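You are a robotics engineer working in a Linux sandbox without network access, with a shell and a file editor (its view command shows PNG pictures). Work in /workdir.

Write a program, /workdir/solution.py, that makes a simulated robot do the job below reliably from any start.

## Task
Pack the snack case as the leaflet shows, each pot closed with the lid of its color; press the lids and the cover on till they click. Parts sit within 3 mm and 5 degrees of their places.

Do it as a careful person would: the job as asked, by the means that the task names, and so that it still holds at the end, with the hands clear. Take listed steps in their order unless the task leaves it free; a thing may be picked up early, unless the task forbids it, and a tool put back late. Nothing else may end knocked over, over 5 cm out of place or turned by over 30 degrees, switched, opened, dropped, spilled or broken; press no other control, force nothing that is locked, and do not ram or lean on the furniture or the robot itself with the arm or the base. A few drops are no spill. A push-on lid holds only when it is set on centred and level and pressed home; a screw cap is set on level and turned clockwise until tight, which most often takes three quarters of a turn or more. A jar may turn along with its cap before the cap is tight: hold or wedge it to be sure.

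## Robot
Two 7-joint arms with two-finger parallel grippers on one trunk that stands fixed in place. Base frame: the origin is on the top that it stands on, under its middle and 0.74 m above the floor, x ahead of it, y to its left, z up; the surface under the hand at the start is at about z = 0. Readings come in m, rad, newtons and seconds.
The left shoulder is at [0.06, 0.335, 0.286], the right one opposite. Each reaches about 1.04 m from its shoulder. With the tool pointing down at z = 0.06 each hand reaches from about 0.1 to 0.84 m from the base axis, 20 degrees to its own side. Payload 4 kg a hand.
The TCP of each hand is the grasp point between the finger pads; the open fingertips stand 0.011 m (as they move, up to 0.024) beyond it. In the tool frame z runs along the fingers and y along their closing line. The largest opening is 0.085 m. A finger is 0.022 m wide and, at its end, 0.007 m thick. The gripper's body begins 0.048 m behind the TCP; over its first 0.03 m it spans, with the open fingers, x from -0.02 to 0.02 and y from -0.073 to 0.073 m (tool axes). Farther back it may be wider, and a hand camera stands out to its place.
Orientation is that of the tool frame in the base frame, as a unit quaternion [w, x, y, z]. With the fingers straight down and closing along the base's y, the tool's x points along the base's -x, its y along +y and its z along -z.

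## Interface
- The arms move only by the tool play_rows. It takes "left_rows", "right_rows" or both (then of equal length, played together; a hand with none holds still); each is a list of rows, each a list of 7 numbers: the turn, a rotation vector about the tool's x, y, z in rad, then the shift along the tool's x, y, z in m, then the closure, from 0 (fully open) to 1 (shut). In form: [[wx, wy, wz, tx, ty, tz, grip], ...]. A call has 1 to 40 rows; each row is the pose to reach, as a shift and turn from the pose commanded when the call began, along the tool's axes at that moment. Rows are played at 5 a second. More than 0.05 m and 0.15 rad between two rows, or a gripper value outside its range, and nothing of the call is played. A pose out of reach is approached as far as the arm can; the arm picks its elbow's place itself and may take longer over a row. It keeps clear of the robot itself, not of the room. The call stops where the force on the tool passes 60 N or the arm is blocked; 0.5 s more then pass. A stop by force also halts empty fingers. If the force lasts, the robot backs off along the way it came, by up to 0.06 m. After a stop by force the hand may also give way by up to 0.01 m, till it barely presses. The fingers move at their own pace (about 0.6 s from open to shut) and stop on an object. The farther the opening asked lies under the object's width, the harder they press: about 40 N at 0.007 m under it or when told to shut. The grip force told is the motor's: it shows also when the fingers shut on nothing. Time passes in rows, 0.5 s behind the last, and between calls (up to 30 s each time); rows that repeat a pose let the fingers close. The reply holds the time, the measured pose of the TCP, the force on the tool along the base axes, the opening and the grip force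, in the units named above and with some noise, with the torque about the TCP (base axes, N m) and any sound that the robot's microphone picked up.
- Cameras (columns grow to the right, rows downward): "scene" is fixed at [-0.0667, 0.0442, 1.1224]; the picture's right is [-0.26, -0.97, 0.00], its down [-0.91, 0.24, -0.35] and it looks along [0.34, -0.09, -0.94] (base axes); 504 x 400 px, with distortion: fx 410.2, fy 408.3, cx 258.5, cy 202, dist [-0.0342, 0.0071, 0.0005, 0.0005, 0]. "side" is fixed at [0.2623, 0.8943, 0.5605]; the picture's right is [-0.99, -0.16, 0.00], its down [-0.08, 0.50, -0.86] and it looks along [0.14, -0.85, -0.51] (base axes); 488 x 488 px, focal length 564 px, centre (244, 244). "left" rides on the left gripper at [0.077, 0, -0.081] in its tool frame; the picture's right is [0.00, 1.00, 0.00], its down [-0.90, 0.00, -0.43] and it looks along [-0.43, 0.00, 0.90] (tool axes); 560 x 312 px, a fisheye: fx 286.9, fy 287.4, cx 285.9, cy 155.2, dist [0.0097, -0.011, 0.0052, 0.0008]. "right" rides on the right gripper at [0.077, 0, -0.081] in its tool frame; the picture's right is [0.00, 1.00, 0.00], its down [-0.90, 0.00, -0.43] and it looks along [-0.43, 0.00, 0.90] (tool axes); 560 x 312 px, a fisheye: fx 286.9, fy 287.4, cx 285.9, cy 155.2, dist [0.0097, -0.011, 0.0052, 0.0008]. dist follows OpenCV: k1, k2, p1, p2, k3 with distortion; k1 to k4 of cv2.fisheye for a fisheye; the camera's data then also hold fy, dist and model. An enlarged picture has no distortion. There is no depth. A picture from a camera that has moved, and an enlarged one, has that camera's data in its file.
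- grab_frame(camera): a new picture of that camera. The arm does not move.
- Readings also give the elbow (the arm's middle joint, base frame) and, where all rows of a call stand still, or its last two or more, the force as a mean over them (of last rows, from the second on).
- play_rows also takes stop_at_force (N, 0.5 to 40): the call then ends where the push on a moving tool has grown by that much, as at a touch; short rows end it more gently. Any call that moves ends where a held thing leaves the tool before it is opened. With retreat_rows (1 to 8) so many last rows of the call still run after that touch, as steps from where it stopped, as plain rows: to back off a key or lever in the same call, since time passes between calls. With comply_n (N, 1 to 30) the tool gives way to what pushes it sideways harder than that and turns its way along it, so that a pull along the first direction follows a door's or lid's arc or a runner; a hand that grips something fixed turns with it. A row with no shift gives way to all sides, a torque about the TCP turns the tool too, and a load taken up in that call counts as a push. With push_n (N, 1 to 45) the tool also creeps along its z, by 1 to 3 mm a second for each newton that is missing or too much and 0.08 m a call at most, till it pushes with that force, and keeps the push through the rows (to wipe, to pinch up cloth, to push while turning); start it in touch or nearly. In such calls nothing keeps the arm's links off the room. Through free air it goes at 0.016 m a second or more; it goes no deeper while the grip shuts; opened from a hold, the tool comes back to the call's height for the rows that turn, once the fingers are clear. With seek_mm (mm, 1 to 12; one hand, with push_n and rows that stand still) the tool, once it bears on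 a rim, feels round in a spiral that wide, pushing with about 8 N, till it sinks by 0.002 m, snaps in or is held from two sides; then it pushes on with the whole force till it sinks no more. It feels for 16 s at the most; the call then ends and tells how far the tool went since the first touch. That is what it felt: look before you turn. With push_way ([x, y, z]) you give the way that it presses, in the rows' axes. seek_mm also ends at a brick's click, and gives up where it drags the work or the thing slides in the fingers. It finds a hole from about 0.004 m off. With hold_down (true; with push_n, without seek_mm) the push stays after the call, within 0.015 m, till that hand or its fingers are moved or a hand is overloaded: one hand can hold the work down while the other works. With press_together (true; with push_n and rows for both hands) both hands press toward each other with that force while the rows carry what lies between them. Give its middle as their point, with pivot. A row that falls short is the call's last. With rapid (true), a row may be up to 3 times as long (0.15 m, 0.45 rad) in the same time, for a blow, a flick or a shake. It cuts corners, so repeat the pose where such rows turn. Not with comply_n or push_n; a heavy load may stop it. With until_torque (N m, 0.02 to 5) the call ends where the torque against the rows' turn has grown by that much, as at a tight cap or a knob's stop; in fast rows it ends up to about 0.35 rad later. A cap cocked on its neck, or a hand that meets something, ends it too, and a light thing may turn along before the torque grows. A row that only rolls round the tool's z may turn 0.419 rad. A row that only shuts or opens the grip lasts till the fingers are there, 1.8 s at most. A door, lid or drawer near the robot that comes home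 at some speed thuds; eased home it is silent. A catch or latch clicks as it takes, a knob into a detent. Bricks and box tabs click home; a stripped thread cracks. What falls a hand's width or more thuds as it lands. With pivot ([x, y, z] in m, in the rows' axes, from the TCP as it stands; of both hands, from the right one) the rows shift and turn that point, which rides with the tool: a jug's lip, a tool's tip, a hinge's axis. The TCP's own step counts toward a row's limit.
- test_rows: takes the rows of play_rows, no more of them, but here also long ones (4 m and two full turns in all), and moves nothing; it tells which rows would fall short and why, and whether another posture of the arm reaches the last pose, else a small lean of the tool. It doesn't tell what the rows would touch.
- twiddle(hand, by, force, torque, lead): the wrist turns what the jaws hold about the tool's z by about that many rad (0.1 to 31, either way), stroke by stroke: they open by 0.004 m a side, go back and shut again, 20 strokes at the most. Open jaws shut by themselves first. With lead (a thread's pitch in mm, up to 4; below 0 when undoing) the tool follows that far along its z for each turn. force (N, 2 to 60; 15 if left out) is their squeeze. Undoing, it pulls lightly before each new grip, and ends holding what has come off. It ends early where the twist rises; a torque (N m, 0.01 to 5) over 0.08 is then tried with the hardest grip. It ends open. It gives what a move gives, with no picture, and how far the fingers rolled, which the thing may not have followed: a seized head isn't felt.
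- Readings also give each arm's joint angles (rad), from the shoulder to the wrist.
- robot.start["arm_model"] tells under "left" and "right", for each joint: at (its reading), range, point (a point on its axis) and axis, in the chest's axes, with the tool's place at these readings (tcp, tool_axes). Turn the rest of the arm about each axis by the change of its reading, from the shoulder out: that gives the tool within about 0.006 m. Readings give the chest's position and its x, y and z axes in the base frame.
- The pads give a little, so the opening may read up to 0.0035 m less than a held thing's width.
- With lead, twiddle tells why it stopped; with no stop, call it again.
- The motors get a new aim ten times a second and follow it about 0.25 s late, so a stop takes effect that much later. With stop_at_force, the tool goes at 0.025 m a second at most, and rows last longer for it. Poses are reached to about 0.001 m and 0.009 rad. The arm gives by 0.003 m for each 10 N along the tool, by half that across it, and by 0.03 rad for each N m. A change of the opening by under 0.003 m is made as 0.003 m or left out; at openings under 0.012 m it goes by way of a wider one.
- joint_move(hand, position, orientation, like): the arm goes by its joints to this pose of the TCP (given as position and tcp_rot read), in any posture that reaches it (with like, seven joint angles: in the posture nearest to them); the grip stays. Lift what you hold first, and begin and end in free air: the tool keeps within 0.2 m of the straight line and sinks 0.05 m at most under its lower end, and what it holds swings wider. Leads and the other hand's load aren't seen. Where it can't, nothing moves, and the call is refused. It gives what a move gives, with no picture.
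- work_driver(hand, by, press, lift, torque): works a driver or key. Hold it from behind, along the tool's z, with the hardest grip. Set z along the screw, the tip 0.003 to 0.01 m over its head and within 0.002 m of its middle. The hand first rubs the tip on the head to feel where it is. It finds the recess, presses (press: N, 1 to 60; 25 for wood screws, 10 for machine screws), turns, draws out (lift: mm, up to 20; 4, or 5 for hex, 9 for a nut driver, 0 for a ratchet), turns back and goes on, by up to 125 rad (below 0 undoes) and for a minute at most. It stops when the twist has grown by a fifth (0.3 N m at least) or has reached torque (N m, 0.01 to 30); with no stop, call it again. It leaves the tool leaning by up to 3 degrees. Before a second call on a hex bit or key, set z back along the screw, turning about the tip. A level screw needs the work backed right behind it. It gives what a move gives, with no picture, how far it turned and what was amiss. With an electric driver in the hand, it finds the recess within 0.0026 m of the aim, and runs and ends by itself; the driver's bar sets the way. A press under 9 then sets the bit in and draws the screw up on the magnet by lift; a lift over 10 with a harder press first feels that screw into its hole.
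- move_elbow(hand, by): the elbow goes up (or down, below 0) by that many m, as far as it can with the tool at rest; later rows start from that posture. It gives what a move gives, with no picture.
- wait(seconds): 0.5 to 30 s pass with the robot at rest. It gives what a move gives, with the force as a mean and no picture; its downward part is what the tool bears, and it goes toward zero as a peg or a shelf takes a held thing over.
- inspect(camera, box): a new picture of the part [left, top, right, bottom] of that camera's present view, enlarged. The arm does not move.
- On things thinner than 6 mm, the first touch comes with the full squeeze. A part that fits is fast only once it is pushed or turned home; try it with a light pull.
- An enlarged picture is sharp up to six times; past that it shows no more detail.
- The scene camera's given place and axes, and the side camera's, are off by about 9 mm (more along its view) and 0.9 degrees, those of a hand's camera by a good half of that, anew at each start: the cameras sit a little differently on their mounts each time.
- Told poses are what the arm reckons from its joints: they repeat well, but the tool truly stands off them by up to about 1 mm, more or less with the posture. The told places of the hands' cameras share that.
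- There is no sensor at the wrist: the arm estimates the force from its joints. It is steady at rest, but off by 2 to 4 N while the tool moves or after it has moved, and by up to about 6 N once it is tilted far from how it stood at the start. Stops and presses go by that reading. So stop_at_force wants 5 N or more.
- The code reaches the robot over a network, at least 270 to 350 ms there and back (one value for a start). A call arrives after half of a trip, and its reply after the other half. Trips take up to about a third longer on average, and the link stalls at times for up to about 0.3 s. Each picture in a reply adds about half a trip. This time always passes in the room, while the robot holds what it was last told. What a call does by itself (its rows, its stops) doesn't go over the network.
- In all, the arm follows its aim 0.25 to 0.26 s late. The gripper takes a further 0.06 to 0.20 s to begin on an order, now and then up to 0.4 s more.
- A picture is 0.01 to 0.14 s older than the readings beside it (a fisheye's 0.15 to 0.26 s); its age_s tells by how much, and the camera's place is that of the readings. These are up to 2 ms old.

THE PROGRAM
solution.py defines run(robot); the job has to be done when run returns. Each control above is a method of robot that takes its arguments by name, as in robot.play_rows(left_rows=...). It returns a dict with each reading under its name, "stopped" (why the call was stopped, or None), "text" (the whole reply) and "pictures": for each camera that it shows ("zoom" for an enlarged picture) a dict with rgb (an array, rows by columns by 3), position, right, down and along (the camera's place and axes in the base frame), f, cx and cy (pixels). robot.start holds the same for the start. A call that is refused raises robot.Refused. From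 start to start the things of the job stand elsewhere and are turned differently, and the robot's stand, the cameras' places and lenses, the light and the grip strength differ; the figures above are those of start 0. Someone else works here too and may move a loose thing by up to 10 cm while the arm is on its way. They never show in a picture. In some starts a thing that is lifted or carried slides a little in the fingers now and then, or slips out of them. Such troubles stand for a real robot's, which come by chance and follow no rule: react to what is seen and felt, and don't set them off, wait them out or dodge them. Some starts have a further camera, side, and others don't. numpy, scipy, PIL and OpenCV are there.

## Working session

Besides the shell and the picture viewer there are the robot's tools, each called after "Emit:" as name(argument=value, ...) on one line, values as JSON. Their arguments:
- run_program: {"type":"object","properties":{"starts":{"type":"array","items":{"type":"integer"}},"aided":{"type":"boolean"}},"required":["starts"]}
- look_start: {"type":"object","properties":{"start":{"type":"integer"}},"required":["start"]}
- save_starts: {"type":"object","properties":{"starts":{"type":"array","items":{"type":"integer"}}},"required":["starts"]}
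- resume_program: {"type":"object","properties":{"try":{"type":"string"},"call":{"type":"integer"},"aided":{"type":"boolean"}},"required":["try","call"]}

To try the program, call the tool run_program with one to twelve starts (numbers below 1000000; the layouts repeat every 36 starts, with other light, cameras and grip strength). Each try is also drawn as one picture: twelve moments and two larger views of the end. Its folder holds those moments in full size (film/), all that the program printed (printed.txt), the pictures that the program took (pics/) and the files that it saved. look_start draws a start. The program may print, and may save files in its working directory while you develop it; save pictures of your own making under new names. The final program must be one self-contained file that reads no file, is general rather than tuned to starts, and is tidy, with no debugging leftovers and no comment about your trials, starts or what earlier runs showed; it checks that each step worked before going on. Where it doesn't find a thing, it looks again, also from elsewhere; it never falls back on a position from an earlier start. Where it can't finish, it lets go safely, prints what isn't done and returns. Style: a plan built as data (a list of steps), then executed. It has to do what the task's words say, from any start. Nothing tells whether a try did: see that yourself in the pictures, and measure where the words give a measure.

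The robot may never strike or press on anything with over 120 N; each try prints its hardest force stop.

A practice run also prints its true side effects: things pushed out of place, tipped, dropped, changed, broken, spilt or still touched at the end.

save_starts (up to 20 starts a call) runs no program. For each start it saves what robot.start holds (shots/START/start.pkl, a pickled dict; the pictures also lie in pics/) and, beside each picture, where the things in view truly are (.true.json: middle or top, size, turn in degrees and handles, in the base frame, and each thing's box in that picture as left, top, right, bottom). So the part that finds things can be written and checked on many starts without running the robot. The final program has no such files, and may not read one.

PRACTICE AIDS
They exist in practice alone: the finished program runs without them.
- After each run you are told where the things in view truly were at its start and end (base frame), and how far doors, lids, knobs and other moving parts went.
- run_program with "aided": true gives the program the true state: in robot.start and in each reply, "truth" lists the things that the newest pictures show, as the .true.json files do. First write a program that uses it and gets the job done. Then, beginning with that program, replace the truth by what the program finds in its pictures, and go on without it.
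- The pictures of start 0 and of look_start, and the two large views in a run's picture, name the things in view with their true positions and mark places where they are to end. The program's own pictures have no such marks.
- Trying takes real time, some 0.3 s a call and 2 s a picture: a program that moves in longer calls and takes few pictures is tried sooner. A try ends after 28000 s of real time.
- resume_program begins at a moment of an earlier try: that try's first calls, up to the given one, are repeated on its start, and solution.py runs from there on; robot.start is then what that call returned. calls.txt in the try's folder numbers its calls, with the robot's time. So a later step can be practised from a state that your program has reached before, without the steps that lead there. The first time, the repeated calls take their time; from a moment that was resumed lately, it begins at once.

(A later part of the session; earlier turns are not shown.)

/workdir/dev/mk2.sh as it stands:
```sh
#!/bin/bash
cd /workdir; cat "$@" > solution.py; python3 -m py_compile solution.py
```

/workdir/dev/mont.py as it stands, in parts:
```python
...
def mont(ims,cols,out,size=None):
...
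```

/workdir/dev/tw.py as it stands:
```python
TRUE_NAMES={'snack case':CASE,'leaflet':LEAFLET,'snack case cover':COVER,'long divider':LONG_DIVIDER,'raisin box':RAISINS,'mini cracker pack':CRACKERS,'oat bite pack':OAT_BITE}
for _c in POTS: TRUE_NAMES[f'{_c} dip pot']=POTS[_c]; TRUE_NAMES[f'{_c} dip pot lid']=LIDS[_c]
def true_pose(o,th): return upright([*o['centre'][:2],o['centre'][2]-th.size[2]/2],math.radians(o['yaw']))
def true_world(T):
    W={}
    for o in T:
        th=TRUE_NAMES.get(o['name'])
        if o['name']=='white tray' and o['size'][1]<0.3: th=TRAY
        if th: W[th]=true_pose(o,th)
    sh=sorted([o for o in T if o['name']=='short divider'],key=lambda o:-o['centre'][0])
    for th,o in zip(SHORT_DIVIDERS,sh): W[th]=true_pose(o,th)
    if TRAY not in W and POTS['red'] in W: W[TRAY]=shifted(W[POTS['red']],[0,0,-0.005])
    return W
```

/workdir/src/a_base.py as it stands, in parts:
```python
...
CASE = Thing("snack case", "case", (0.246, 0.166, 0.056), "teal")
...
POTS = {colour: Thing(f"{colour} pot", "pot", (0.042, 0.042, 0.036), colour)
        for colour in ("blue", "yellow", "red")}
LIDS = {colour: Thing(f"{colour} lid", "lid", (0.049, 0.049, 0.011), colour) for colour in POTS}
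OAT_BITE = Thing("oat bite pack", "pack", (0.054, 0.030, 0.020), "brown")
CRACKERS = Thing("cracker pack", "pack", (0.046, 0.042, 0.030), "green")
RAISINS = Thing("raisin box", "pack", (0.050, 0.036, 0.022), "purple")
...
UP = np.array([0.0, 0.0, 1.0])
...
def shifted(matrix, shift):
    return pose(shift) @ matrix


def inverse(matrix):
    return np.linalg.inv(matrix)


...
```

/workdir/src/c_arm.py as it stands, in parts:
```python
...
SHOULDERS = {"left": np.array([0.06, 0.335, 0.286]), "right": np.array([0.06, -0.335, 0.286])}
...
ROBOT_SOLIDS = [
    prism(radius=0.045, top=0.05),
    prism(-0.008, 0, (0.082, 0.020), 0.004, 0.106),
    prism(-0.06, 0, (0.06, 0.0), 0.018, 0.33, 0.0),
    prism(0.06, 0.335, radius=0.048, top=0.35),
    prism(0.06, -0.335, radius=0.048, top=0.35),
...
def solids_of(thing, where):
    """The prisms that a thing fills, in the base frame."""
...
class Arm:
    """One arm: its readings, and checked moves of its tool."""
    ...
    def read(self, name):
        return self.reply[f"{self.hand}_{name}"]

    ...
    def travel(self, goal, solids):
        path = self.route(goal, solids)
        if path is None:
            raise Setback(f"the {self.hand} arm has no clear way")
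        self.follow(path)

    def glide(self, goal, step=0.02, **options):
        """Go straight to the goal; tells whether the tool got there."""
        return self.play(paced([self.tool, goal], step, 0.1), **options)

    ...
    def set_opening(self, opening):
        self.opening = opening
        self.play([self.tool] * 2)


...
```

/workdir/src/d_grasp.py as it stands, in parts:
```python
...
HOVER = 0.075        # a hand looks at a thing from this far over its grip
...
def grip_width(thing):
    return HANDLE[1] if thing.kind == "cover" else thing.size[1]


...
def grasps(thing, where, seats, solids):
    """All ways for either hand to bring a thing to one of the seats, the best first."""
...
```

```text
                                                                                                                                                                                                                                                                                                                                                                                                                                                                                                                                                                                                                                                                                                                                                                                                                                                                                                                                                                                                                                                                                                                                                                                                                                                                                                                                                                                                                                                                                                                                                                                                                                                                                                                                          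                                                                                                                                                                                                                                                                                                                                                                                                                                                                                                                                                                                                                                                                                                                                                                                                                                    real 654.623085975647

start 5: the program ran to its end; ended at 535 s after 328 calls; force stops 0; side effects: none; picture: runs/013_start5/film.png
truly, at the start (base frame, m): snack case middle [0.334, 0.006, 0.028], turned -95.0 degrees; long divider middle [0.3, -0.299, 0.03], turned -93.0 degrees; short divider middle [0.26, -0.297, 0.03], turned -93.0 degrees; short divider middle [0.22, -0.295, 0.03], turned -93.0 degrees; red dip pot middle [0.345, 0.305, 0.023], turned -90.0 degrees; yellow dip pot middle [0.616, 0.274, 0.018], turned 58.0 degrees; blue dip pot middle [0.251, 0.321, 0.023], turned 95.0 degrees; raisin box middle [0.53, 0.249, 0.011], turned -8.0 degrees; mini cracker pack middle [0.449, 0.406, 0.02], turned -136.0 degrees; oat bite pack middle [0.365, 0.199, 0.015], turned -81.0 degrees; red dip pot lid middle [0.16, 0.275, 0.006], turned -106.0 degrees; yellow dip pot lid middle [0.087, 0.105, 0.006], turned 23.0 degrees; blue dip pot lid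 middle [0.17, 0.11, 0.006], turned -12.0 degrees; snack case cover middle [0.409, -0.304, 0.02], turned -93.0 degrees; leaflet middle [0.638, -0.002, 0.133], turned -88.0 degrees; white tray middle [0.345, 0.305, 0.006], turned -90.0 degrees
truly, at the end (base frame, m): snack case middle [0.334, 0.006, 0.028], turned -95.0 degrees; long divider middle [0.334, 0.006, 0.027], turned -95.0 degrees; short divider middle [0.338, 0.046, 0.027], turned 175.0 degrees; short divider middle [0.33, -0.034, 0.027], turned 175.0 degrees; red dip pot middle [0.38, 0.083, 0.024], turned -80.0 degrees; yellow dip pot middle [0.292, 0.011, 0.024], turned 131.0 degrees; blue dip pot middle [0.367, -0.077, 0.024], turned -111.0 degrees; raisin box middle [0.301, 0.09, 0.017], turned -95.0 degrees; mini cracker pack middle [0.373, 0.002, 0.021], turned -95.0 degrees; oat bite pack middle [0.286, -0.071, 0.016], turned -95.0 degrees; red dip pot lid middle [0.38, 0.083, 0.041], turned -65.0 degrees; yellow dip pot lid middle [0.292, 0.011, 0.041], turned -139.0 degrees; blue dip pot lid middle [0.367, -0.077, 0.041], turned -171.0 degrees; snack case cover middle [0.334, 0.006, 0.063], turned -95.0 degrees
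                                                                                                                                                                                                                                                                                                                                                                                                                                                                                                                                                                                                                                                                                                                                                                                                                                                                                                                                                                                                                                                                                                                                                                                                                                                                                                                                                                                                                                                                                                                                                                                                                                                                                                                                                                                                                                                                                                                                                                                                                                                                                                                                                                                                                                                                                                                                                                                                                                                                                                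                                                                             real 648.2923321723938

start 6: the program ran to its end; ended at 522 s after 302 calls; force stops 0; side effects: none; picture: runs/013_start6/film.png
truly, at the start (base frame, m): snack case middle [0.348, -0.017, 0.028], turned -91.0 degrees; long divider middle [0.306, -0.305, 0.03], turned -88.0 degrees; short divider middle [0.266, -0.306, 0.03], turned -88.0 degrees; short divider middle [0.226, -0.307, 0.03], turned -88.0 degrees; red dip pot middle [0.346, 0.303, 0.023], turned -90.0 degrees; yellow dip pot middle [0.145, 0.231, 0.018], turned 178.0 degrees; blue dip pot middle [0.345, 0.388, 0.023], turned -90.0 degrees; raisin box middle [0.573, 0.292, 0.011], turned 112.0 degrees; mini cracker pack middle [0.068, 0.223, 0.015], turned 70.0 degrees; oat bite pack middle [0.46, 0.517, 0.01], turned -137.0 degrees; red dip pot lid middle [0.141, 0.427, 0.006], turned 2.0 degrees; yellow dip pot lid middle [0.445, 0.379, 0.011], turned -33.0 degrees; blue dip pot lid middle [0.147, -0.095, 0.006], turned -53.0 degrees; snack case cover middle [0.415, -0.302, 0.02], turned -88.0 degrees; white tray middle [0.346, 0.303, 0.006], turned -90.0 degrees; leaflet middle [0.635, 0.01, 0.133], turned -90.0 degrees
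truly, at the end (base frame, m): snack case middle [0.347, -0.017, 0.028], turned -91.0 degrees; long divider middle [0.347, -0.017, 0.027], turned -91.0 degrees; short divider middle [0.349, 0.023, 0.027], turned 179.0 degrees; short divider middle [0.346, -0.057, 0.027], turned -1.0 degrees; red dip pot middle [0.398, 0.239, 0.025], turned -65.0 degrees; yellow dip pot middle [0.309, -0.015, 0.024], turned -137.0 degrees; blue dip pot middle [0.386, -0.097, 0.024], turned 28.0 degrees; raisin box middle [0.308, 0.064, 0.017], turned -91.0 degrees; mini cracker pack middle [0.387, -0.018, 0.021], turned -91.0 degrees; oat bite pack middle [0.307, -0.096, 0.016], turned -91.0 degrees; red dip pot lid middle [0.141, 0.427, 0.006], turned 2.0 degrees; yellow dip pot lid middle [0.309, -0.015, 0.041], turned -92.0 degrees; blue dip pot lid middle [0.386, -0.097, 0.041], turned 178.0 degrees; snack case cover middle [0.347, -0.017, 0.063], turned -91.0 degrees
                                                                                                                                                                                                                                                                                                                                                                                                                                                                                                                                                                                                                                                                                                                                                                                                                                                                                                                                                                                                                                                                                                                                                                                                                                                                                                                                                                                                                                                                                   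                                                                                                                                                                                                                                                                                                                                                                                                                                                                                                                                                                                                                                                                                                                                                                                                                                                                                                                                                                                                                                                                                          real 609.1357822418213

start 7: the program ran to its end; ended at 541 s after 312 calls; force stops 0; side effects: none; picture: runs/013_start7/film.png
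truly, at the start (base frame, m): snack case middle [0.362, -0.08, 0.028], turned -89.0 degrees; long divider middle [0.297, -0.387, 0.03], turned -86.0 degrees; short divider middle [0.257, -0.39, 0.03], turned -86.0 degrees; short divider middle [0.217, -0.393, 0.03], turned -86.0 degrees; red dip pot middle [0.345, 0.205, 0.023], turned -90.0 degrees; yellow dip pot middle [0.433, 0.138, 0.023], turned -114.0 degrees; blue dip pot middle [0.368, 0.297, 0.023], turned -117.0 degrees; raisin box middle [0.489, 0.005, 0.011], turned -108.0 degrees; mini cracker pack middle [0.588, 0.165, 0.015], turned 94.0 degrees; oat bite pack middle [0.526, 0.395, 0.01], turned -162.0 degrees; red dip pot lid middle [0.049, 0.141, 0.006], turned -160.0 degrees; yellow dip pot lid middle [0.179, -0.066, 0.006], turned -74.0 degrees; blue dip pot lid middle [0.263, 0.197, 0.011], turned 131.0 degrees; snack case cover middle [0.405, -0.379, 0.02], turned -86.0 degrees; leaflet middle [0.637, -0.114, 0.133], turned -89.0 degrees; white tray middle [0.345, 0.205, 0.006], turned -90.0 degrees
truly, at the end (base frame, m): snack case middle [0.362, -0.08, 0.028], turned -89.0 degrees; long divider middle [0.362, -0.08, 0.027], turned -89.0 degrees; short divider middle [0.257, -0.39, 0.038], turned -85.0 degrees; short divider middle [0.363, -0.12, 0.027], turned 1.0 degrees; red dip pot middle [0.401, 0.002, 0.024], turned -134.0 degrees; yellow dip pot middle [0.322, -0.081, 0.024], turned -90.0 degrees; blue dip pot middle [0.404, -0.16, 0.024], turned 28.0 degrees; raisin box middle [0.321, -0.001, 0.017], turned -89.0 degrees; mini cracker pack middle [0.401, -0.079, 0.021], turned -89.0 degrees; oat bite pack middle [0.323, -0.16, 0.016], turned -89.0 degrees; red dip pot lid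 middle [0.291, 0.072, 0.017], turned -162.0 degrees; yellow dip pot lid middle [0.322, -0.081, 0.041], turned -32.0 degrees; blue dip pot lid middle [0.404, -0.16, 0.041], turned -149.0 degrees; snack case cover middle [0.362, -0.08, 0.063], turned -89.0 degrees; white tray middle [0.341, -0.384, 0.012], turned -86.0 degrees
                                                                                                                                                                                                                                                                                                                                                                                                                                                                                                                                                                                                                                                                                                                                                                                                                                                                                                                                                                                                                                                                                                                                                                                                                                                                                                                                                                                                                                                                                                                                                                                                                                                                                                                                                                                                                                                                                                                                                                                                                                                                                                                                                        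                                                                                                                                                                                                                                                                                                                                                                                                                     real 623.8251528739929

start 8: the program ran to its end; ended at 490 s after 306 calls; force stops 0; side effects: none; picture: runs/013_start8/film.png
truly, at the start (base frame, m): snack case middle [0.324, -0.007, 0.028], turned -96.0 degrees; long divider middle [0.248, -0.306, 0.03], turned -96.0 degrees; short divider middle [0.208, -0.302, 0.03], turned -96.0 degrees; short divider middle [0.169, -0.298, 0.03], turned -96.0 degrees; red dip pot middle [0.295, 0.305, 0.023], turned -90.0 degrees; yellow dip pot middle [0.123, -0.053, 0.018], turned -63.0 degrees; blue dip pot middle [0.206, 0.346, 0.023], turned 36.0 degrees; raisin box middle [0.498, 0.325, 0.011], turned -72.0 degrees; mini cracker pack middle [-0.048, 0.108, 0.015], turned -164.0 degrees; oat bite pack middle [0.576, 0.268, 0.01], turned -115.0 degrees; red dip pot lid middle [0.49, 0.433, 0.006], turned -72.0 degrees; yellow dip pot lid middle [0.164, 0.091, 0.006], turned 152.0 degrees; blue dip pot lid middle [0.199, 0.249, 0.011], turned -97.0 degrees; snack case cover middle [0.357, -0.318, 0.02], turned -96.0 degrees; leaflet middle [0.593, -0.018, 0.133], turned -89.0 degrees; white tray middle [0.295, 0.305, 0.006], turned -90.0 degrees
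truly, at the end (base frame, m): snack case middle [0.324, -0.007, 0.028], turned -96.0 degrees; long divider middle [0.324, -0.007, 0.027], turned -96.0 degrees; short divider middle [0.329, 0.033, 0.027], turned -6.0 degrees; short divider middle [0.321, -0.047, 0.027], turned -6.0 degrees; red dip pot middle [0.372, 0.068, 0.024], turned 9.0 degrees; yellow dip pot middle [0.282, -0.002, 0.024], turned -126.0 degrees; blue dip pot middle [0.354, -0.091, 0.024], turned -155.0 degrees; raisin box middle [0.292, 0.078, 0.017], turned -96.0 degrees; mini cracker pack middle [-0.048, 0.108, 0.015], turned -164.0 degrees; oat bite pack middle [0.275, -0.082, 0.016], turned -96.0 degrees; red dip pot lid middle [0.372, 0.068, 0.041], turned 9.0 degrees; yellow dip pot lid middle [0.282, -0.002, 0.041], turned -52.0 degrees; blue dip pot lid middle [0.354, -0.091, 0.041], turned 115.0 degrees; snack case cover middle [0.324, -0.007, 0.063], turned -96.0 degrees; white tray middle [0.292, -0.311, 0.012], turned -96.0 degrees
                                                                                                                                                                                                                                                                                                                                                                                                                                                                                                                                                                                                                                                                                                                                                                                                                                                                                                                                                                                                                                                                                                                                                                                                                                                                                                                                                                                                                   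                                                                                                                                                                                                                                                                                                                                                                                                                                                                                                                                                                                                                                                                                                                                                                                                                                                                                                                                                                                                                                                                                                                                                          real 571.6777491569519

start 9: the program ran to its end; ended at 505 s after 313 calls; force stops 0; side effects: none; picture: runs/013_start9/film.png
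truly, at the start (base frame, m): snack case middle [0.343, 0.011, 0.028], turned -90.0 degrees; long divider middle [0.308, -0.29, 0.03], turned -87.0 degrees; short divider middle [0.268, -0.292, 0.03], turned -87.0 degrees; short divider middle [0.228, -0.294, 0.03], turned -87.0 degrees; red dip pot middle [0.345, 0.305, 0.023], turned -90.0 degrees; yellow dip pot middle [0.376, 0.398, 0.023], turned -170.0 degrees; blue dip pot middle [0.502, 0.504, 0.018], turned -146.0 degrees; raisin box middle [0.181, 0.083, 0.011], turned -19.0 degrees; mini cracker pack middle [0.132, 0.179, 0.015], turned 82.0 degrees; oat bite pack middle [0.374, 0.502, 0.01], turned -53.0 degrees; red dip pot lid middle [0.541, 0.393, 0.006], turned 77.0 degrees; yellow dip pot lid middle [0.26, 0.305, 0.011], turned 90.0 degrees; blue dip pot lid middle [0.169, 0.293, 0.006], turned 53.0 degrees; snack case cover middle [0.417, -0.284, 0.02], turned -87.0 degrees; leaflet middle [0.64, 0.012, 0.133], turned -90.0 degrees; white tray middle [0.345, 0.305, 0.006], turned -90.0 degrees
truly, at the end (base frame, m): snack case middle [0.343, 0.011, 0.028], turned -90.0 degrees; long divider middle [0.343, 0.011, 0.027], turned -90.0 degrees; short divider middle [0.343, 0.051, 0.027], turned 180.0 degrees; short divider middle [0.343, -0.029, 0.027], turned 0.0 degrees; red dip pot middle [0.385, 0.245, 0.025], turned -48.0 degrees; yellow dip pot middle [0.304, 0.012, 0.024], turned -15.0 degrees; blue dip pot middle [0.383, -0.069, 0.024], turned -106.0 degrees; raisin box middle [0.304, 0.091, 0.017], turned -90.0 degrees; mini cracker pack middle [0.385, 0.012, 0.021], turned -90.0 degrees; oat bite pack middle [0.303, -0.069, 0.016], turned -90.0 degrees; red dip pot lid middle [0.541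, 0.393, 0.006], turned 77.0 degrees; yellow dip pot lid middle [0.304, 0.012, 0.041], turned -150.0 degrees; blue dip pot lid middle [0.383, -0.069, 0.041], turned 89.0 degrees; snack case cover middle [0.343, 0.011, 0.063], turned -90.0 degrees
                                                                                                                                                                                                                                                                                                                                                                                                                                                                                                                                                                                                                                                                                                                                                                                                                                                                                                                                                                                                                                                                                                                                                                                                                                                                                                                                                                                                                                                                                                                                                                                                                                                                                                                                                                                                                                                                                                                                                                                                                                                                                                                                                                                                                                         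                                                                                                                                                                                                                                                                                                                                    real 594.2855439186096

start 10: the program ran to its end; ended at 539 s after 330 calls; force stops 0; side effects: none; picture: runs/013_start10/film.png
truly, at the start (base frame, m): snack case middle [0.361, -0.093, 0.028], turned -85.0 degrees; long divider middle [0.293, -0.385, 0.03], turned -89.0 degrees; short divider middle [0.253, -0.386, 0.03], turned -89.0 degrees; short divider middle [0.213, -0.387, 0.03], turned -89.0 degrees; red dip pot middle [0.345, 0.205, 0.023], turned -90.0 degrees; yellow dip pot middle [0.131, 0.145, 0.018], turned 129.0 degrees; blue dip pot middle [0.321, 0.282, 0.023], turned 162.0 degrees; raisin box middle [0.432, 0.287, 0.016], turned 176.0 degrees; mini cracker pack middle [0.295, 0.42, 0.015], turned -165.0 degrees; oat bite pack middle [0.201, -0.073, 0.01], turned 137.0 degrees; red dip pot lid middle [0.612, 0.288, 0.006], turned -25.0 degrees; yellow dip pot lid middle [0.137, 0.052, 0.006], turned 68.0 degrees; blue dip pot lid middle [0.234, 0.241, 0.011], turned 139.0 degrees; snack case cover middle [0.402, -0.383, 0.02], turned -89.0 degrees; leaflet middle [0.634, -0.056, 0.133], turned -92.0 degrees; white tray middle [0.345, 0.205, 0.006], turned -90.0 degrees
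truly, at the end (base frame, m): snack case middle [0.361, -0.093, 0.028], turned -85.0 degrees; long divider middle [0.361, -0.093, 0.027], turned -85.0 degrees; short divider middle [0.358, -0.054, 0.027], turned 5.0 degrees; short divider middle [0.365, -0.133, 0.027], turned 5.0 degrees; red dip pot middle [0.394, -0.01, 0.024], turned -100.0 degrees; yellow dip pot middle [0.32, -0.097, 0.024], turned 156.0 degrees; blue dip pot middle [0.408, -0.169, 0.024], turned 156.0 degrees; raisin box middle [0.314, -0.018, 0.017], turned -85.0 degrees; mini cracker pack middle [0.402, -0.089, 0.021], turned -85.0 degrees; oat bite pack middle [0.328, -0.176, 0.016], turned -85.0 degrees; red dip pot lid middle [0.394, -0.01, 0.041], turned -116.0 degrees; yellow dip pot lid middle [0.32, -0.097, 0.041], turned 140.0 degrees; blue dip pot lid middle [0.408, -0.169, 0.041], turned 127.0 degrees; snack case cover middle [0.361, -0.093, 0.063], turned -85.0 degrees; white tray middle [0.338, -0.385, 0.012], turned -89.0 degrees
                                                                                                                                                                                                                                                                                                                                                                                                                                                                                                                                                                                                                                                                                                                                                                                                                                                                                                                                                                                                                                                                                                                                                                                                                                                                                                                                                                                                                  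                                                                                                                                                                                                                                                                                                                                                                                                                                                                                                                                                                                                                                                                                                                                                                                                                                                                                                                                                                                                                                                                                                                                                           real 637.6305513381958

start 11: the program ran to its end; ended at 475 s after 280 calls; force stops 0; side effects: none; picture: runs/013_start11/film.png
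truly, at the start (base frame, m): snack case middle [0.331, -0.046, 0.028], turned -100.0 degrees; long divider middle [0.315, -0.358, 0.03], turned -89.0 degrees; short divider middle [0.275, -0.358, 0.03], turned -89.0 degrees; short divider middle [0.235, -0.359, 0.03], turned -89.0 degrees; red dip pot middle [0.345, 0.255, 0.023], turned -90.0 degrees; yellow dip pot middle [0.162, -0.112, 0.018], turned 142.0 degrees; blue dip pot middle [0.251, 0.255, 0.023], turned 92.0 degrees; raisin box middle [0.145, 0.244, 0.011], turned 57.0 degrees; mini cracker pack middle [0.305, 0.169, 0.02], turned 14.0 degrees; oat bite pack middle [0.247, 0.458, 0.01], turned -46.0 degrees; red dip pot lid middle [0.178, 0.016, 0.006], turned -96.0 degrees; yellow dip pot lid middle [0.578, 0.326, 0.006], turned -25.0 degrees; blue dip pot lid middle [0.264, 0.351, 0.011], turned -67.0 degrees; snack case cover middle [0.424, -0.355, 0.02], turned -89.0 degrees; leaflet middle [0.636, -0.024, 0.133], turned -90.0 degrees; white tray middle [0.345, 0.255, 0.006], turned -90.0 degrees
truly, at the end (base frame, m): snack case middle [0.33, -0.045, 0.028], turned -101.0 degrees; long divider middle [0.33, -0.044, 0.027], turned -101.0 degrees; short divider middle [0.337, -0.005, 0.027], turned -12.0 degrees; short divider middle [0.322, -0.084, 0.027], turned -11.0 degrees; red dip pot middle [0.384, 0.025, 0.024], turned -27.0 degrees; yellow dip pot middle [0.292, -0.039, 0.024], turned 139.0 degrees; blue dip pot middle [0.353, -0.132, 0.024], turned 64.0 degrees; raisin box middle [0.145, 0.244, 0.011], turned 57.0 degrees; mini cracker pack middle [0.305, 0.169, 0.02], turned 14.0 degrees; oat bite pack middle [0.247, 0.458, 0.01], turned -46.0 degrees; red dip pot lid middle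 [0.384, 0.025, 0.041], turned -101.0 degrees; yellow dip pot lid middle [0.292, -0.039, 0.041], turned 139.0 degrees; blue dip pot lid middle [0.353, -0.132, 0.041], turned -41.0 degrees; snack case cover middle [0.33, -0.045, 0.063], turned -101.0 degrees; white tray middle [0.36, -0.356, 0.012], turned -89.0 degrees
                                                                                                                                                                                                                                                                                                                                                                                                                                                                                                                                                                                                                                                                                                                                                                                                                                                                                                                                                                                                                                                                                                                                                                                                                                                                                                                                                                                                                                                                                                                                                                                                                                                                                                                                                                                                                                                                                                                                                                                                                                                                                                                                                               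                                                                                                                                                                                                                                                                                                                                                                                                              real 547.9195895195007
```

```bash
cd /workdir; for s in 1 3 4 5 6 7 8 9 10 11; do echo == $s; grep -E '^[a-z]|!!|left the tool|thud' runs/013_start$s/printed.txt | grep -B1 -E '!!|left the tool|thud|^look|^calib' | grep -v '^--' | sed -e 's/err \[[^]]*\] \[[^]]*\]//' -e "s/'box.*//" | cut -c1-200; done
```

```text
== 1
blue pot
    !! at down TRUE-exp [-55.   2.   0.] yaw -1.0 tilt 0 [0.005, 0.041]
  !! MOVED late
yellow pot
  248 lifted  F[0.1, 1.5, -0.4] w0.0388 g0.2 stopped in row 4 (left hand): the held thing left the tool; the commanded pose is now the 
    !! lifted TRUE-exp [  0.7  -1.  -67.5] yaw -26.0 tilt 0 [0.005, 0.041]
  !! LOST at lift
  !! LANDED {'name': 'yellow dip pot', 'centre': [0.362, 0.137, 0.023], 'size': [0.042, 0.042, 0.036], 'yaw': -115.0, 'tilt': 0, 'foot_top_z': [0.005, 0.041]} [0.361 0.138 0.164]
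yellow pot
    !! lifted TRUE-exp [-0.  -0.4 -8.5] yaw 1.0 tilt 1 [0.064, 0.101]
    !! held TRUE-exp [ 0.3  0.9 -7.2] yaw -0.4 tilt 1 [0.063, 0.1]
red pot
  292 lifted  F[0.7, 1.6, -0.6] w0.0399 g2.3 stopped in row 2 (left hand): the held thing left the tool; the commanded pose is now the 
    !! lifted TRUE-exp [  0.1   0.4 -13.3] yaw 0.2 tilt 0 [0.008, 0.045]
    !! held TRUE-exp [  0.2   0.1 -13.2] yaw -0.5 tilt 0 [0.058, 0.094]
raisin box
  !! the left arm was held up on its way [0.049, 0.965, -1.306, 1.868, 1.026, 1.197, -0.024] [0.354 0.036 0.108] [ 1.44 -0.01] [ 0.324 -0.018  0.109] [ 1.54 -0.  ]
  506 over  F[-0.3, 0.9, 0.5] w0.0337 g0.2 stopped in row 9 (left hand): the held thing left the tool; the commanded pose is now the 
    !! held TRUE-exp [ 27.3  40.  -62. ] yaw -2.3 tilt 22 [0.0, 0.042]
  !! LOST in carry
  !! LANDED {'name': 'raisin box', 'centre': [0.382, 0.076, 0.021], 'size': [0.05, 0.036, 0.022], 'yaw': -100.0, 'tilt': 22, 'foot_top_z': [0.0, 0.042]} [0.354 0.036 0.159]
!! SETBACK fallen
== 3
long divider
    !! done TRUE-exp [ 1. -1. 24.] yaw 0.0 tilt 12 [0.006, 0.097]
first short divider
  122 lifted  F[-0.7, 0.0, -0.7] w0.0 g28.5 stopped in row 4 (left hand): the held thing left the tool; the commanded pose is now the 
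    !! lifted TRUE-exp [ -1.2  -0.7 -62.8] yaw -0.1 tilt 2 [0.009, 0.051]
  !! LOST at lift
  !! LANDED {'name': 'short divider', 'centre': [0.263, -0.333, 0.03], 'size': [0.158, 0.003, 0.042], 'yaw': -87.0, 'tilt': 1, 'foot_top_z': [0.009, 0.051]} [ 0.261 -0.302  0.166]
first short divider
    !! done TRUE-exp [ 0.  0. 19.] yaw 0.0 tilt 3 [0.021, 0.072]
second short divider
    !! done TRUE-exp [ 0.  2. 32.] yaw 1.0 tilt 7 [0.03, 0.088]
blue pot
    !! done TRUE-exp [-44. -14.   2.] yaw 14.0 tilt 87 [0.001, 0.051]
blue lid
    !! support TRUE-exp [0. 0. 0.] yaw 0.0 tilt 87 [0.001, 0.051]
    !! done TRUE-exp [-1.  10.   2.5] yaw -13.0 tilt 4 [0.038, 0.052]
oat bite pack
!! SETBACK no grasp
cracker pack
!! SETBACK no grasp
raisin box
!! SETBACK no grasp
cover
    !! held TRUE-exp [ 0.5 -0.6 -0.2] yaw -0.1 tilt 3 [0.069, 0.112]
    !! done TRUE-exp [-3.  0. 19.] yaw -1.0 tilt 9 [0.048, 0.116]
== 4
first short divider
  136 lifted  F[1.1, 0.4, -1.5] w0.0 g28.6 stopped in row 4 (left hand): the held thing left the tool; the commanded pose is now the 
    !! lifted TRUE-exp [  0.8   4.  -63.3] yaw 0.0 tilt 1 [0.009, 0.051]
  !! LOST at lift
  !! LANDED {'name': 'short divider', 'centre': [0.273, -0.421, 0.03], 'size': [0.158, 0.003, 0.042], 'yaw': -92.0, 'tilt': 0, 'foot_top_z': [0.009, 0.051]} [ 0.274 -0.386  0.17 ]
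second short divider
    !! lifted TRUE-exp [ -0.2   0.1 -63.3] yaw 0.0 tilt 0 [0.009, 0.051]
  !! LOST at lift
  !! LANDED {'name': 'short divider', 'centre': [0.233, -0.424, 0.03], 'size': [0.158, 0.003, 0.042], 'yaw': -92.0, 'tilt': 0, 'foot_top_z': [0.009, 0.051]} [ 0.235 -0.38   0.169]
second short divider
    !! held TRUE-exp [-0.7  1.3 -6.1] yaw 0.3 tilt 8 [0.055, 0.118]
    !! done TRUE-exp [-0.4 -1.  35. ] yaw 0.0 tilt 7 [0.031, 0.092]
yellow lid
    !! held TRUE-exp [-0.1  0.2 -2.8] yaw -3.0 tilt 0 [0.07, 0.082]
cracker pack
  474 closed  F[0.8, 1.1, -1.1] w0.0394 g0.1 stopped in row 2 (left hand): the held thing left the tool; the commanded pose is now the 
== 5
yellow pot
    !! done TRUE-exp [-2.2  0.5  0. ] yaw 46.0 tilt 0 [0.006, 0.042]
blue lid
    !! held TRUE-exp [-2.  -1.  -0.6] yaw -0.3 tilt 0 [0.07, 0.082]
yellow lid
    !! held TRUE-exp [-2.2 -1.5 -0.2] yaw -0.0 tilt 0 [0.071, 0.082]
== 6
red pot
  !! the right arm was held up on its way [1.358, 0.965, 0.691, 1.105, -0.588, 1.248, -0.471] [0.363 0.21  0.112] [-2.9  0. ] [0.388 0.062 0.112] [-0.8 -0. ]
  259 over  F[-0.8, -0.4, 1.0] w0.0393 g0.0 stopped in row 13 (right hand): the held thing left the tool; the commanded pose is now th
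    !! held TRUE-exp [ 35.5  27.  -64. ] yaw -48.0 tilt 87 [-0.003, 0.054]
  !! LOST in carry
  !! LANDED {'name': 'red dip pot', 'centre': [0.398, 0.239, 0.025], 'size': [0.042, 0.042, 0.036], 'yaw': -65.0, 'tilt': 87, 'foot_top_z': [-0.004, 0.054]} [0.363 0.21  0.162]
!! SETBACK fallen
== 7
first short divider
  147 lifted  F[1.2, 0.3, -0.9] w0.0 g26.0 stopped in row 4 (left hand): the held thing left the tool; the commanded pose is now the 
    !! lifted TRUE-exp [  0.9   0.1 -54.9] yaw 1.2 tilt 7 [0.008, 0.068]
  !! LOST at lift
  !! LANDED {'name': 'short divider', 'centre': [0.257, -0.39, 0.038], 'size': [0.158, 0.003, 0.042], 'yaw': -85.0, 'tilt': 7, 'foot_top_z': [0.008, 0.068]} [ 0.254 -0.356  0.168]
!! SETBACK fallen
red lid
  !! the right arm was held up on its way [0.456, 0.721, -0.675, 1.761, 0.565, 0.862, -0.661] [0.345 0.025 0.094] [-2.41 -0.  ] [0.401 0.002 0.095] [-2.34 -0.  ]
  391 over  F[-0.4, -1.3, -1.9] w0.0443 g0.1 stopped in row 13 (right hand): the held thing left the tool; the commanded pose is now th
    !! held TRUE-exp [-53.2  47.  -59.7] yaw -23.7 tilt 164 [0.003, 0.031]
  !! LOST in carry
  !! LANDED {'name': 'red dip pot lid', 'centre': [0.291, 0.072, 0.017], 'size': [0.049, 0.049, 0.011], 'yaw': -162.0, 'tilt': 164, 'foot_top_z': [0.003, 0.031]} [0.345 0.025 0.144]
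!! SETBACK fallen
== 8
cracker pack
!! SETBACK no grasp
== 9
red pot
  256 lifted  F[0.4, -0.7, -0.4] w0.0403 g4.0 stopped in row 2 (right hand): the held thing left the tool; the commanded pose is now the
    !! lifted TRUE-exp [  0.3   0.1 -11.5] yaw 0.0 tilt 1 [0.01, 0.046]
  !! the right arm was held up on its way [1.55, 1.169, 1.337, 1.19, -1.117, 1.515, -0.487] [0.364 0.192 0.113] [ 3.07 -0.  ] [0.383 0.091 0.112] [-2.36 -0.  ]
  260 over  F[0.0, -0.4, -0.7] w0.0387 g0.0 stopped in row 12 (right hand): the held thing left the tool; the commanded pose is now th
    !! held TRUE-exp [ 19.   54.4 -65.4] yaw -13.8 tilt 87 [0.003, 0.047]
  !! LOST in carry
  !! LANDED {'name': 'red dip pot', 'centre': [0.384, 0.247, 0.025], 'size': [0.042, 0.042, 0.036], 'yaw': -48.0, 'tilt': 87, 'foot_top_z': [0.003, 0.047]} [0.364 0.192 0.163]
!! SETBACK fallen
yellow lid
    !! held TRUE-exp [ 2.7 -2.2 -0.9] yaw 0.1 tilt 0 [0.071, 0.082]
cracker pack
    !! lifted TRUE-exp [ 2.6 -0.8 -0.3] yaw 0.0 tilt 0 [0.071, 0.101]
    !! held TRUE-exp [-1.1 -0.1 -3.6] yaw -0.4 tilt 1 [0.068, 0.099]
    !! done TRUE-exp [2. 1. 0.] yaw 0.0 tilt 0 [0.006, 0.036]
raisin box
  !! the right arm was held up on its way [1.194, 0.555, -0.049, 1.819, 0.035, 0.771, 1.304] [0.205 0.084 0.108] [-0.58  0.  ] [0.303 0.091 0.109] [-1.57 -0.  ]
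  436 over  F[0.1, -0.7, 1.1] w0.0333 g0.0 stopped in row 4 (right hand): the held thing left the tool; the commanded pose is now the
    !! held TRUE-exp [-16.9  -0.2 -71.7] yaw 9.0 tilt 0 [0.0, 0.022]
  !! LOST in carry
  !! LANDED {'name': 'raisin box', 'centre': [0.188, 0.084, 0.011], 'size': [0.05, 0.036, 0.022], 'yaw': -24.0, 'tilt': 0, 'foot_top_z': [0.0, 0.022]} [0.206 0.084 0.158]
== 10
blue lid
    !! at down TRUE-exp [ 31. -69.   0.] yaw -9.0 tilt 0 [0.005, 0.016]
  !! MOVED late
== 11
long divider
    !! done TRUE-exp [ 1.  0. 30.] yaw 0.0 tilt 5 [0.026, 0.088]
red pot
  280 lifted  F[-0.5, 0.2, -0.3] w0.04 g0.7 stopped in row 1 (right hand): the held thing left the tool; the commanded pose is now the
    !! held TRUE-exp [-1.3  0.8  0.6] yaw 0.1 tilt 2 [0.072, 0.109]
oat bite pack
!! SETBACK no grasp
cracker pack
!! SETBACK no grasp
raisin box
!! SETBACK no grasp
```

```bash
cd /workdir && cat > dev/data.py <<'EOF'
import json,glob,cv2,numpy as np
def load(run):
    L=json.load(open(f'/workdir/runs/{run}/log.json'))
    F=[f for f in sorted(glob.glob(f'/workdir/runs/{run}/pics/*.png'),key=lambda f:int(f.split('/')[-1].split('_')[0])) if not f.split('/')[-1].startswith('000')]
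    assert len(L)==len(F),(run,len(L),len(F))
    for l,f in zip(L,F): l['file']=f; l['run']=run
    return L
def picture(l):
    p=json.load(open(l['file'][:-4]+'.json')); p['rgb']=cv2.imread(l['file'])[...,::-1].copy(); return p
def bgr(l,label=None):
    x=cv2.imread(l['file']); cv2.putText(x,label or l['run'][4:]+' '+l['tag'],(4,14),0,0.5,(0,0,255),1); return x
EOF
python3 - <<'EOF'
import sys; sys.path.insert(0,'dev')
from data import *; from mont import mont
ims=[]
for r in ('013_start3','013_start11'):
    L=load(r)
    for t in ('lifted long divider','held long divider','done long divider'):
        ims.append(bgr([l for l in L if l['tag']==t][0]))
L=load('013_start3'); ims+= [bgr(l) for l in L if l['tag']=='calib'][:3]
mont(ims,3,'dev/view/a.png')
EOF
grep -A14 '^long divider' runs/013_start3/printed.txt | cut -c1-150; grep -A14 '^long divider' runs/013_start11/printed.txt | cut -c1-150
```

```text
long divider
  grasp left [1.62 0.17] 0.29
  91 hover err [ 4.8  0.1 -3.2] [5. 5. 4.] F[0.0, -1.1, -1.1] w0.0195 g0.0 
     at hover TRUE-exp [0. 0. 0.] yaw 0.0 tilt 0 [0.009, 0.051]
  96 down err [-0.2 -0.  -0.1] [-4. -2.  5.] F[0.0, 0.0, 0.0] w0.0195 g0.1 
     at down TRUE-exp [0. 0. 0.] yaw 0.0 tilt 0 [0.009, 0.051]
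  98 closed err [-0.2 -0.2  0.3] [-4. -2.  5.] F[-0.1, 0.1, -0.3] w0.0027 g29.8 
  99 lifted  F[-1.7, -0.2, -1.3] w0.0027 g29.6 
     lifted TRUE-exp [ 0.1 -0.6 -0.9] yaw 0.0 tilt 0 [0.072, 0.114]
  104 over err [ 0.3 -0.3 -0.2] [-3.  3. -2.] F[-0.5, -1.6, 0.4] w0.0027 g29.6 
     held TRUE-exp [-0.2 -1.   0.5] yaw 0.4 tilt 0 [0.072, 0.114]
     support TRUE-exp [0. 0. 0.] yaw 0.0 tilt 0 [0.0, 0.056]
  107 touch err [-0.1 -0.1 41.8] [-4.  1. -6.] F[0.3, -0.3, -0.3] w0.0027 g30.3 stopped in row 7 (left hand): the force on the tool changed by as much
  108 opened err [ 0.6 -0.1 41.9] [-7.  1. -4.] F[-0.1, -0.7, 0.1] w0.0189 g0.0 
    !! done TRUE-exp [ 1. -1. 24.] yaw 0.0 tilt 12 [0.006, 0.097]
long divider
  grasp left [1.59 0.17] 0.28
  95 hover err [ 0.2 -0.1 -0.7] [1. 3. 4.] F[-0.1, -0.2, -0.6] w0.0189 g0.1 
     at hover TRUE-exp [0. 0. 0.] yaw 0.0 tilt 0 [0.009, 0.051]
  100 down err [ 0.2  0.3 -0.4] [1. 3. 4.] F[1.1, -0.5, 0.2] w0.0189 g0.1 
     at down TRUE-exp [0. 0. 0.] yaw 0.0 tilt 0 [0.009, 0.051]
  102 closed err [-0.4  0.2 -0.5] [ 3. -4.  1.] F[1.4, -0.3, 0.2] w0.0029 g30.5 
  104 lifted  F[0.4, -0.4, -1.4] w0.0029 g30.4 
     lifted TRUE-exp [ 0.4  0.9 -0.1] yaw 0.0 tilt 0 [0.072, 0.114]
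  109 over err [ 0.7 -0.3 -0.2] [1. 4. 1.] F[0.5, -0.8, -0.1] w0.0029 g30.7 
     held TRUE-exp [ 0.3  0.6 -0.3] yaw 0.0 tilt 0 [0.072, 0.114]
     support TRUE-exp [0. 0. 0.] yaw 0.0 tilt 0 [0.0, 0.056]
  112 touch err [ 0.9  0.2 29.2] [-9.  3.  2.] F[1.2, 0.5, 1.2] w0.0029 g30.5 stopped in row 10 (left hand): the force on the tool changed by as much 
  114 opened err [ 1.1 -0.3 29.4] [ 2. -1.  1.] F[0.6, 0.0, -0.8] w0.0189 g0.0 
    !! done TRUE-exp [ 1.  0. 30.] yaw 0.0 tilt 5 [0.026, 0.088]
```

View /workdir/dev/view/a.png

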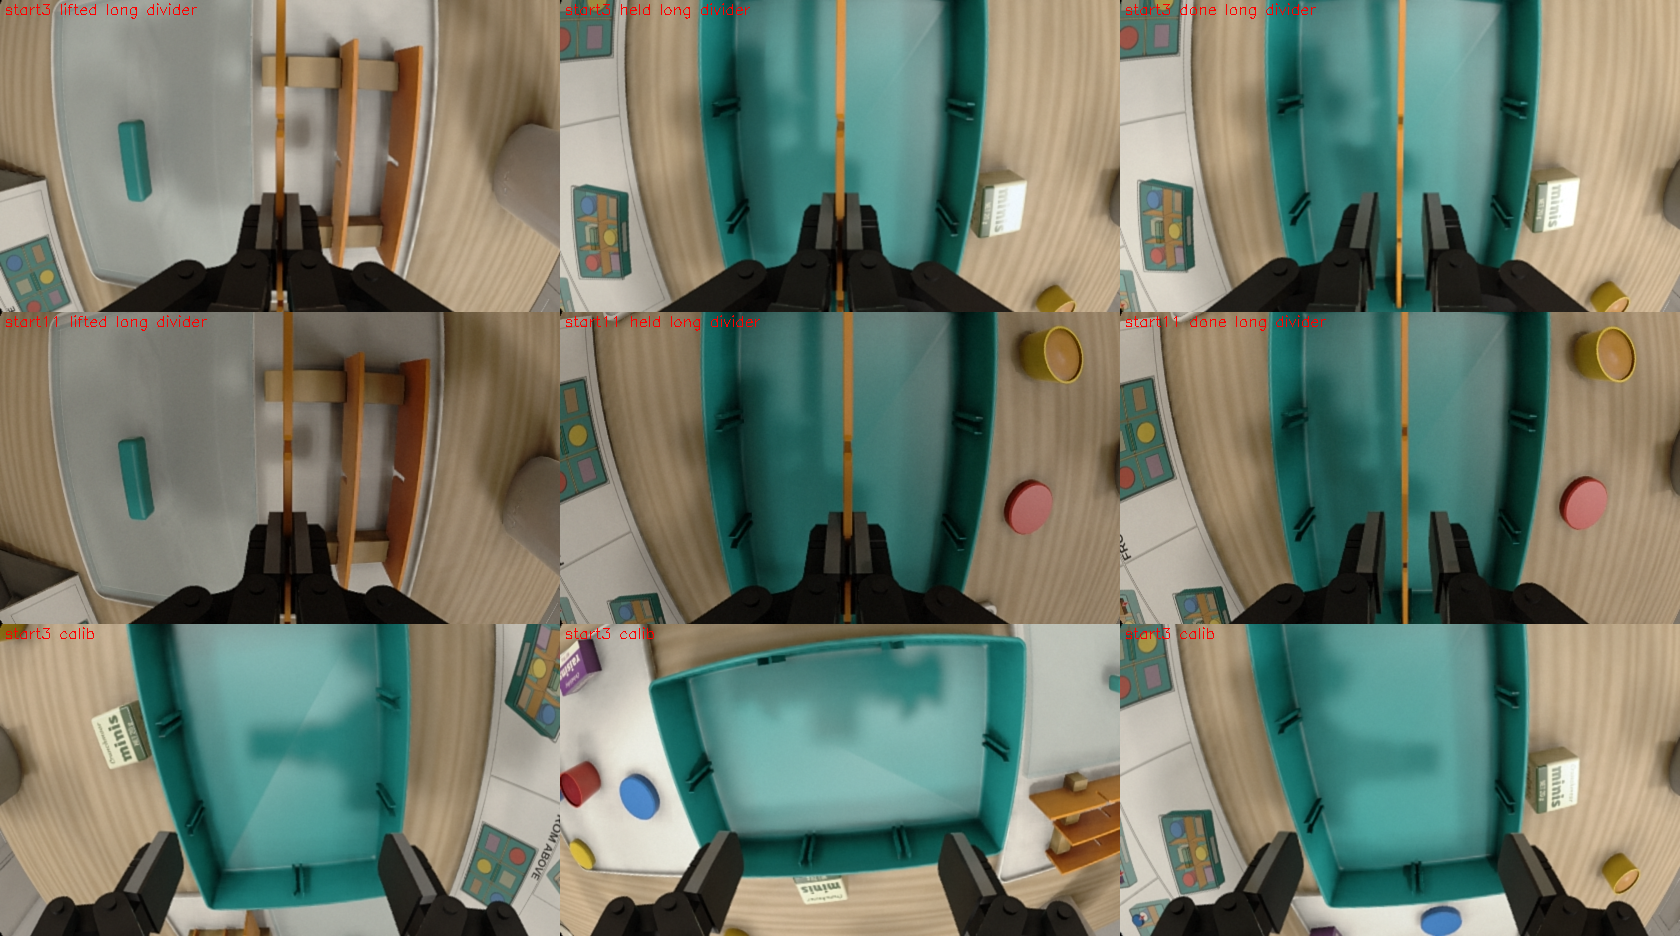

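```bash
cd /workdir && cat > dev/sq.py <<'EOF'
def extra(r):
    ex=[l for l in r['text'].split('\n') if not l.startswith(('left_','right_','chest','t:','left joints allow','right joints allow'))]
    return ' | '.join(e[:60] for e in ex)
def run(robot):
    arms={h:Arm(robot,h) for h in SHOULDERS}; W=true_world(robot.start['truth'])
    S=lambda *skip: np.vstack([solids_of(k,v) for k,v in W.items() if k not in skip])
    arms['right'].travel(arms['right'].rest,S())
    a=arms['left']
    for th in (POTS['red'],LIDS['yellow'],OAT_BITE,CRACKERS,RAISINS):
        w=grip_width(th); g=[g for g in grasps(th,W[th],[(W[th],0)],S(th)) if g.hand=='left'][0]
        take=W[th]@inverse(g.grip); a.opening=w+0.01
        a.travel(shifted(take,UP*HOVER),S()); a.glide(take,0.01); out=[]
        for sq in (3,6,9,12,16,60):
            a.set_opening(max(0,w-sq/1000)); a.reply=robot.wait(seconds=1.5)
            out.append(f"{sq}:{1000*(w-a.width):.1f}mm/{a.read('gripper_force')}N {extra(a.reply)}")
        print(th.name,out); robot.grab_frame(camera='left')
        a.set_opening(w+0.01); a.glide(shifted(take,UP*HOVER)); r=robot.grab_frame(camera='left')
        print([ {k:v for k,v in o.items() if k!='box'} for o in r['truth'] if TRUE_NAMES.get(o['name']) is th])
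EOF
dev/mk2.sh src/a_base.py src/c_arm.py src/d_grasp.py dev/tw.py dev/sq.py
```

```text
(no output)
```

Emit:
run_program(starts=[0], aided=true)

```text
start 0: the program ran to its end; ended at 178 s after 97 calls; force stops 0; side effects: case pot red broken; case crackers broken; case oat bite broken; picture: runs/014_start0/film.png
truly, at the start (base frame, m): snack case middle [0.359, -0.089, 0.028], turned -87.0 degrees; long divider middle [0.296, -0.387, 0.03], turned -86.0 degrees; short divider middle [0.256, -0.389, 0.03], turned -86.0 degrees; short divider middle [0.216, -0.392, 0.03], turned -86.0 degrees; red dip pot middle [0.348, 0.2, 0.023], turned -90.0 degrees; yellow dip pot middle [0.265, 0.115, 0.023], turned -123.0 degrees; blue dip pot middle [0.421, 0.276, 0.023], turned -159.0 degrees; raisin box middle [0.159, 0.181, 0.011], turned -122.0 degrees; mini cracker pack middle [0.372, 0.428, 0.015], turned 18.0 degrees; oat bite pack middle [0.539, 0.4, 0.01], turned 108.0 degrees; red dip pot lid middle [0.28, 0.305, 0.011], turned 81.0 degrees; yellow dip pot lid middle [0.453, 0.2, 0.011], turned -13.0 degrees; blue dip pot lid middle [0.215, -0.169, 0.006], turned 79.0 degrees; snack case cover middle [0.404, -0.38, 0.02], turned -86.0 degrees; leaflet middle [0.635, -0.09, 0.133], turned -90.0 degrees; white tray middle [0.348, 0.2, 0.006], turned -90.0 degrees
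truly, at the end (base frame, m): snack case middle [0.359, -0.089, 0.028], turned -87.0 degrees; long divider middle [0.296, -0.387, 0.03], turned -86.0 degrees; short divider middle [0.256, -0.389, 0.03], turned -86.0 degrees; short divider middle [0.216, -0.392, 0.03], turned -86.0 degrees; red dip pot middle [0.348, 0.2, 0.023], turned -90.0 degrees; yellow dip pot middle [0.265, 0.115, 0.023], turned -123.0 degrees; blue dip pot middle [0.421, 0.276, 0.023], turned -159.0 degrees; raisin box middle [0.158, 0.18, 0.011], turned -122.0 degrees; mini cracker pack middle [0.372, 0.428, 0.015], turned 18.0 degrees; oat bite pack middle [0.539, 0.4, 0.01], turned 108.0 degrees; red dip pot lid middle [0.28, 0.305, 0.011], turned 81.0 degrees; yellow dip pot lid middle [0.453, 0.2, 0.011], turned -13.0 degrees; blue dip pot lid middle [0.215, -0.169, 0.006], turned 79.0 degrees; snack case cover middle [0.404, -0.38, 0.02], turned -86.0 degrees; white tray middle [0.348, 0.2, 0.006], turned -90.0 degrees; white tray middle [0.341, -0.384, 0.012], turned -86.0 degrees
red pot ['3:2.9mm/1.9N ', '6:3.6mm/10.8N ', '9:4.0mm/20.3N ', '12:5.7mm/23.1N ', '16:6.8mm/33.9N ', '60:6.8mm/34.2N ']
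[{'name': 'red dip pot', 'centre': [0.348, 0.2, 0.023], 'size': [0.042, 0.042, 0.036], 'yaw': -90.0, 'tilt': 0, 'foot_top_z': [0.005, 0.041]}]
yellow lid ['3:0.2mm/17.7N ', '6:0.2mm/23.4N ', '9:0.2mm/38.6N ', '12:0.2mm/39.7N ', '16:0.2mm/38.8N ', '60:0.2mm/38.8N ']
[{'name': 'yellow dip pot lid', 'centre': [0.453, 0.2, 0.011], 'size': [0.049, 0.049, 0.011], 'yaw': -13.0, 'tilt': 0, 'foot_top_z': [0.005, 0.016]}]
oat bite pack ['3:1.2mm/6.3N ', '6:2.4mm/18.1N ', '9:4.0mm/24.5N ', '12:6.1mm/23.7N ', '16:7.2mm/34.1N ', '60:7.2mm/34.5N ']
[{'name': 'oat bite pack', 'centre': [0.539, 0.4, 0.01], 'size': [0.054, 0.03, 0.02], 'yaw': 108.0, 'tilt': 0, 'foot_top_z': [0.0, 0.02]}]
cracker pack ['3:1.5mm/4.9N ', '6:4.0mm/10.1N ', '9:6.3mm/9.4N ', '12:8.9mm/14.0N ', '16:13.2mm/12.6N ', '60:22.9mm/29.0N ']
[{'name': 'mini cracker pack', 'centre': [0.372, 0.428, 0.015], 'size': [0.046, 0.042, 0.03], 'yaw': 18.0, 'tilt': 0, 'foot_top_z': [0.0, 0.03]}]
raisin box ['3:0.3mm/10.6N ', '6:0.8mm/22.0N ', '9:2.0mm/33.7N ', '12:2.0mm/33.4N ', '16:2.0mm/33.8N ', '60:2.0mm/33.5N ']
[{'name': 'raisin box', 'centre': [0.158, 0.18, 0.011], 'size': [0.05, 0.036, 0.022], 'yaw': -122.0, 'tilt': 0, 'foot_top_z': [0.0, 0.022]}]
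```

```bash
cd /workdir && cat > dev/sq.py <<'EOF'
LEVELS={0.359:(5,7,9,5,5,6),0.355:(6,8,11,6,7,9),0.377:(7,10,13,8,10,60),0.343:(8,9,12,10,13,60)}
def run(robot):
    arms={h:Arm(robot,h) for h in SHOULDERS}; W=true_world(robot.start['truth'])
    S=lambda *skip: np.vstack([solids_of(k,v) for k,v in W.items() if k not in skip]+[ROBOT_SOLIDS])
    for a in list(arms.values())[::-1]: a.travel(a.rest,S())
    for th,sq in zip((*POTS.values(),OAT_BITE,CRACKERS,RAISINS),LEVELS[round(W[CASE][0,3],3)]):
        w=grip_width(th); g=sorted(grasps(th,W[th],[(W[th],0)],S(th)),key=lambda g:g.hand!='left')[0]; a=arms[g.hand]
        take=W[th]@inverse(g.grip); a.opening=w+0.008
        try:
            a.travel(shifted(take,UP*HOVER),S()); a.glide(take,0.01); out=[]
            a.set_opening(max(0,w-sq/1000))
            for k in range(3):
                out.append(f"{1000*(w-a.width):.1f}mm/{a.read('gripper_force')}N"); a.reply=robot.wait(seconds=3)
            print(th.name,sq,*out)
            a.set_opening(w+0.008); a.glide(shifted(take,UP*HOVER))
            if g.hand=='right': a.travel(a.rest,S())
        except Setback as e: print(th.name,e)
EOF
dev/mk2.sh src/a_base.py src/c_arm.py src/d_grasp.py dev/tw.py dev/sq.py
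```

```text
(no output)
```

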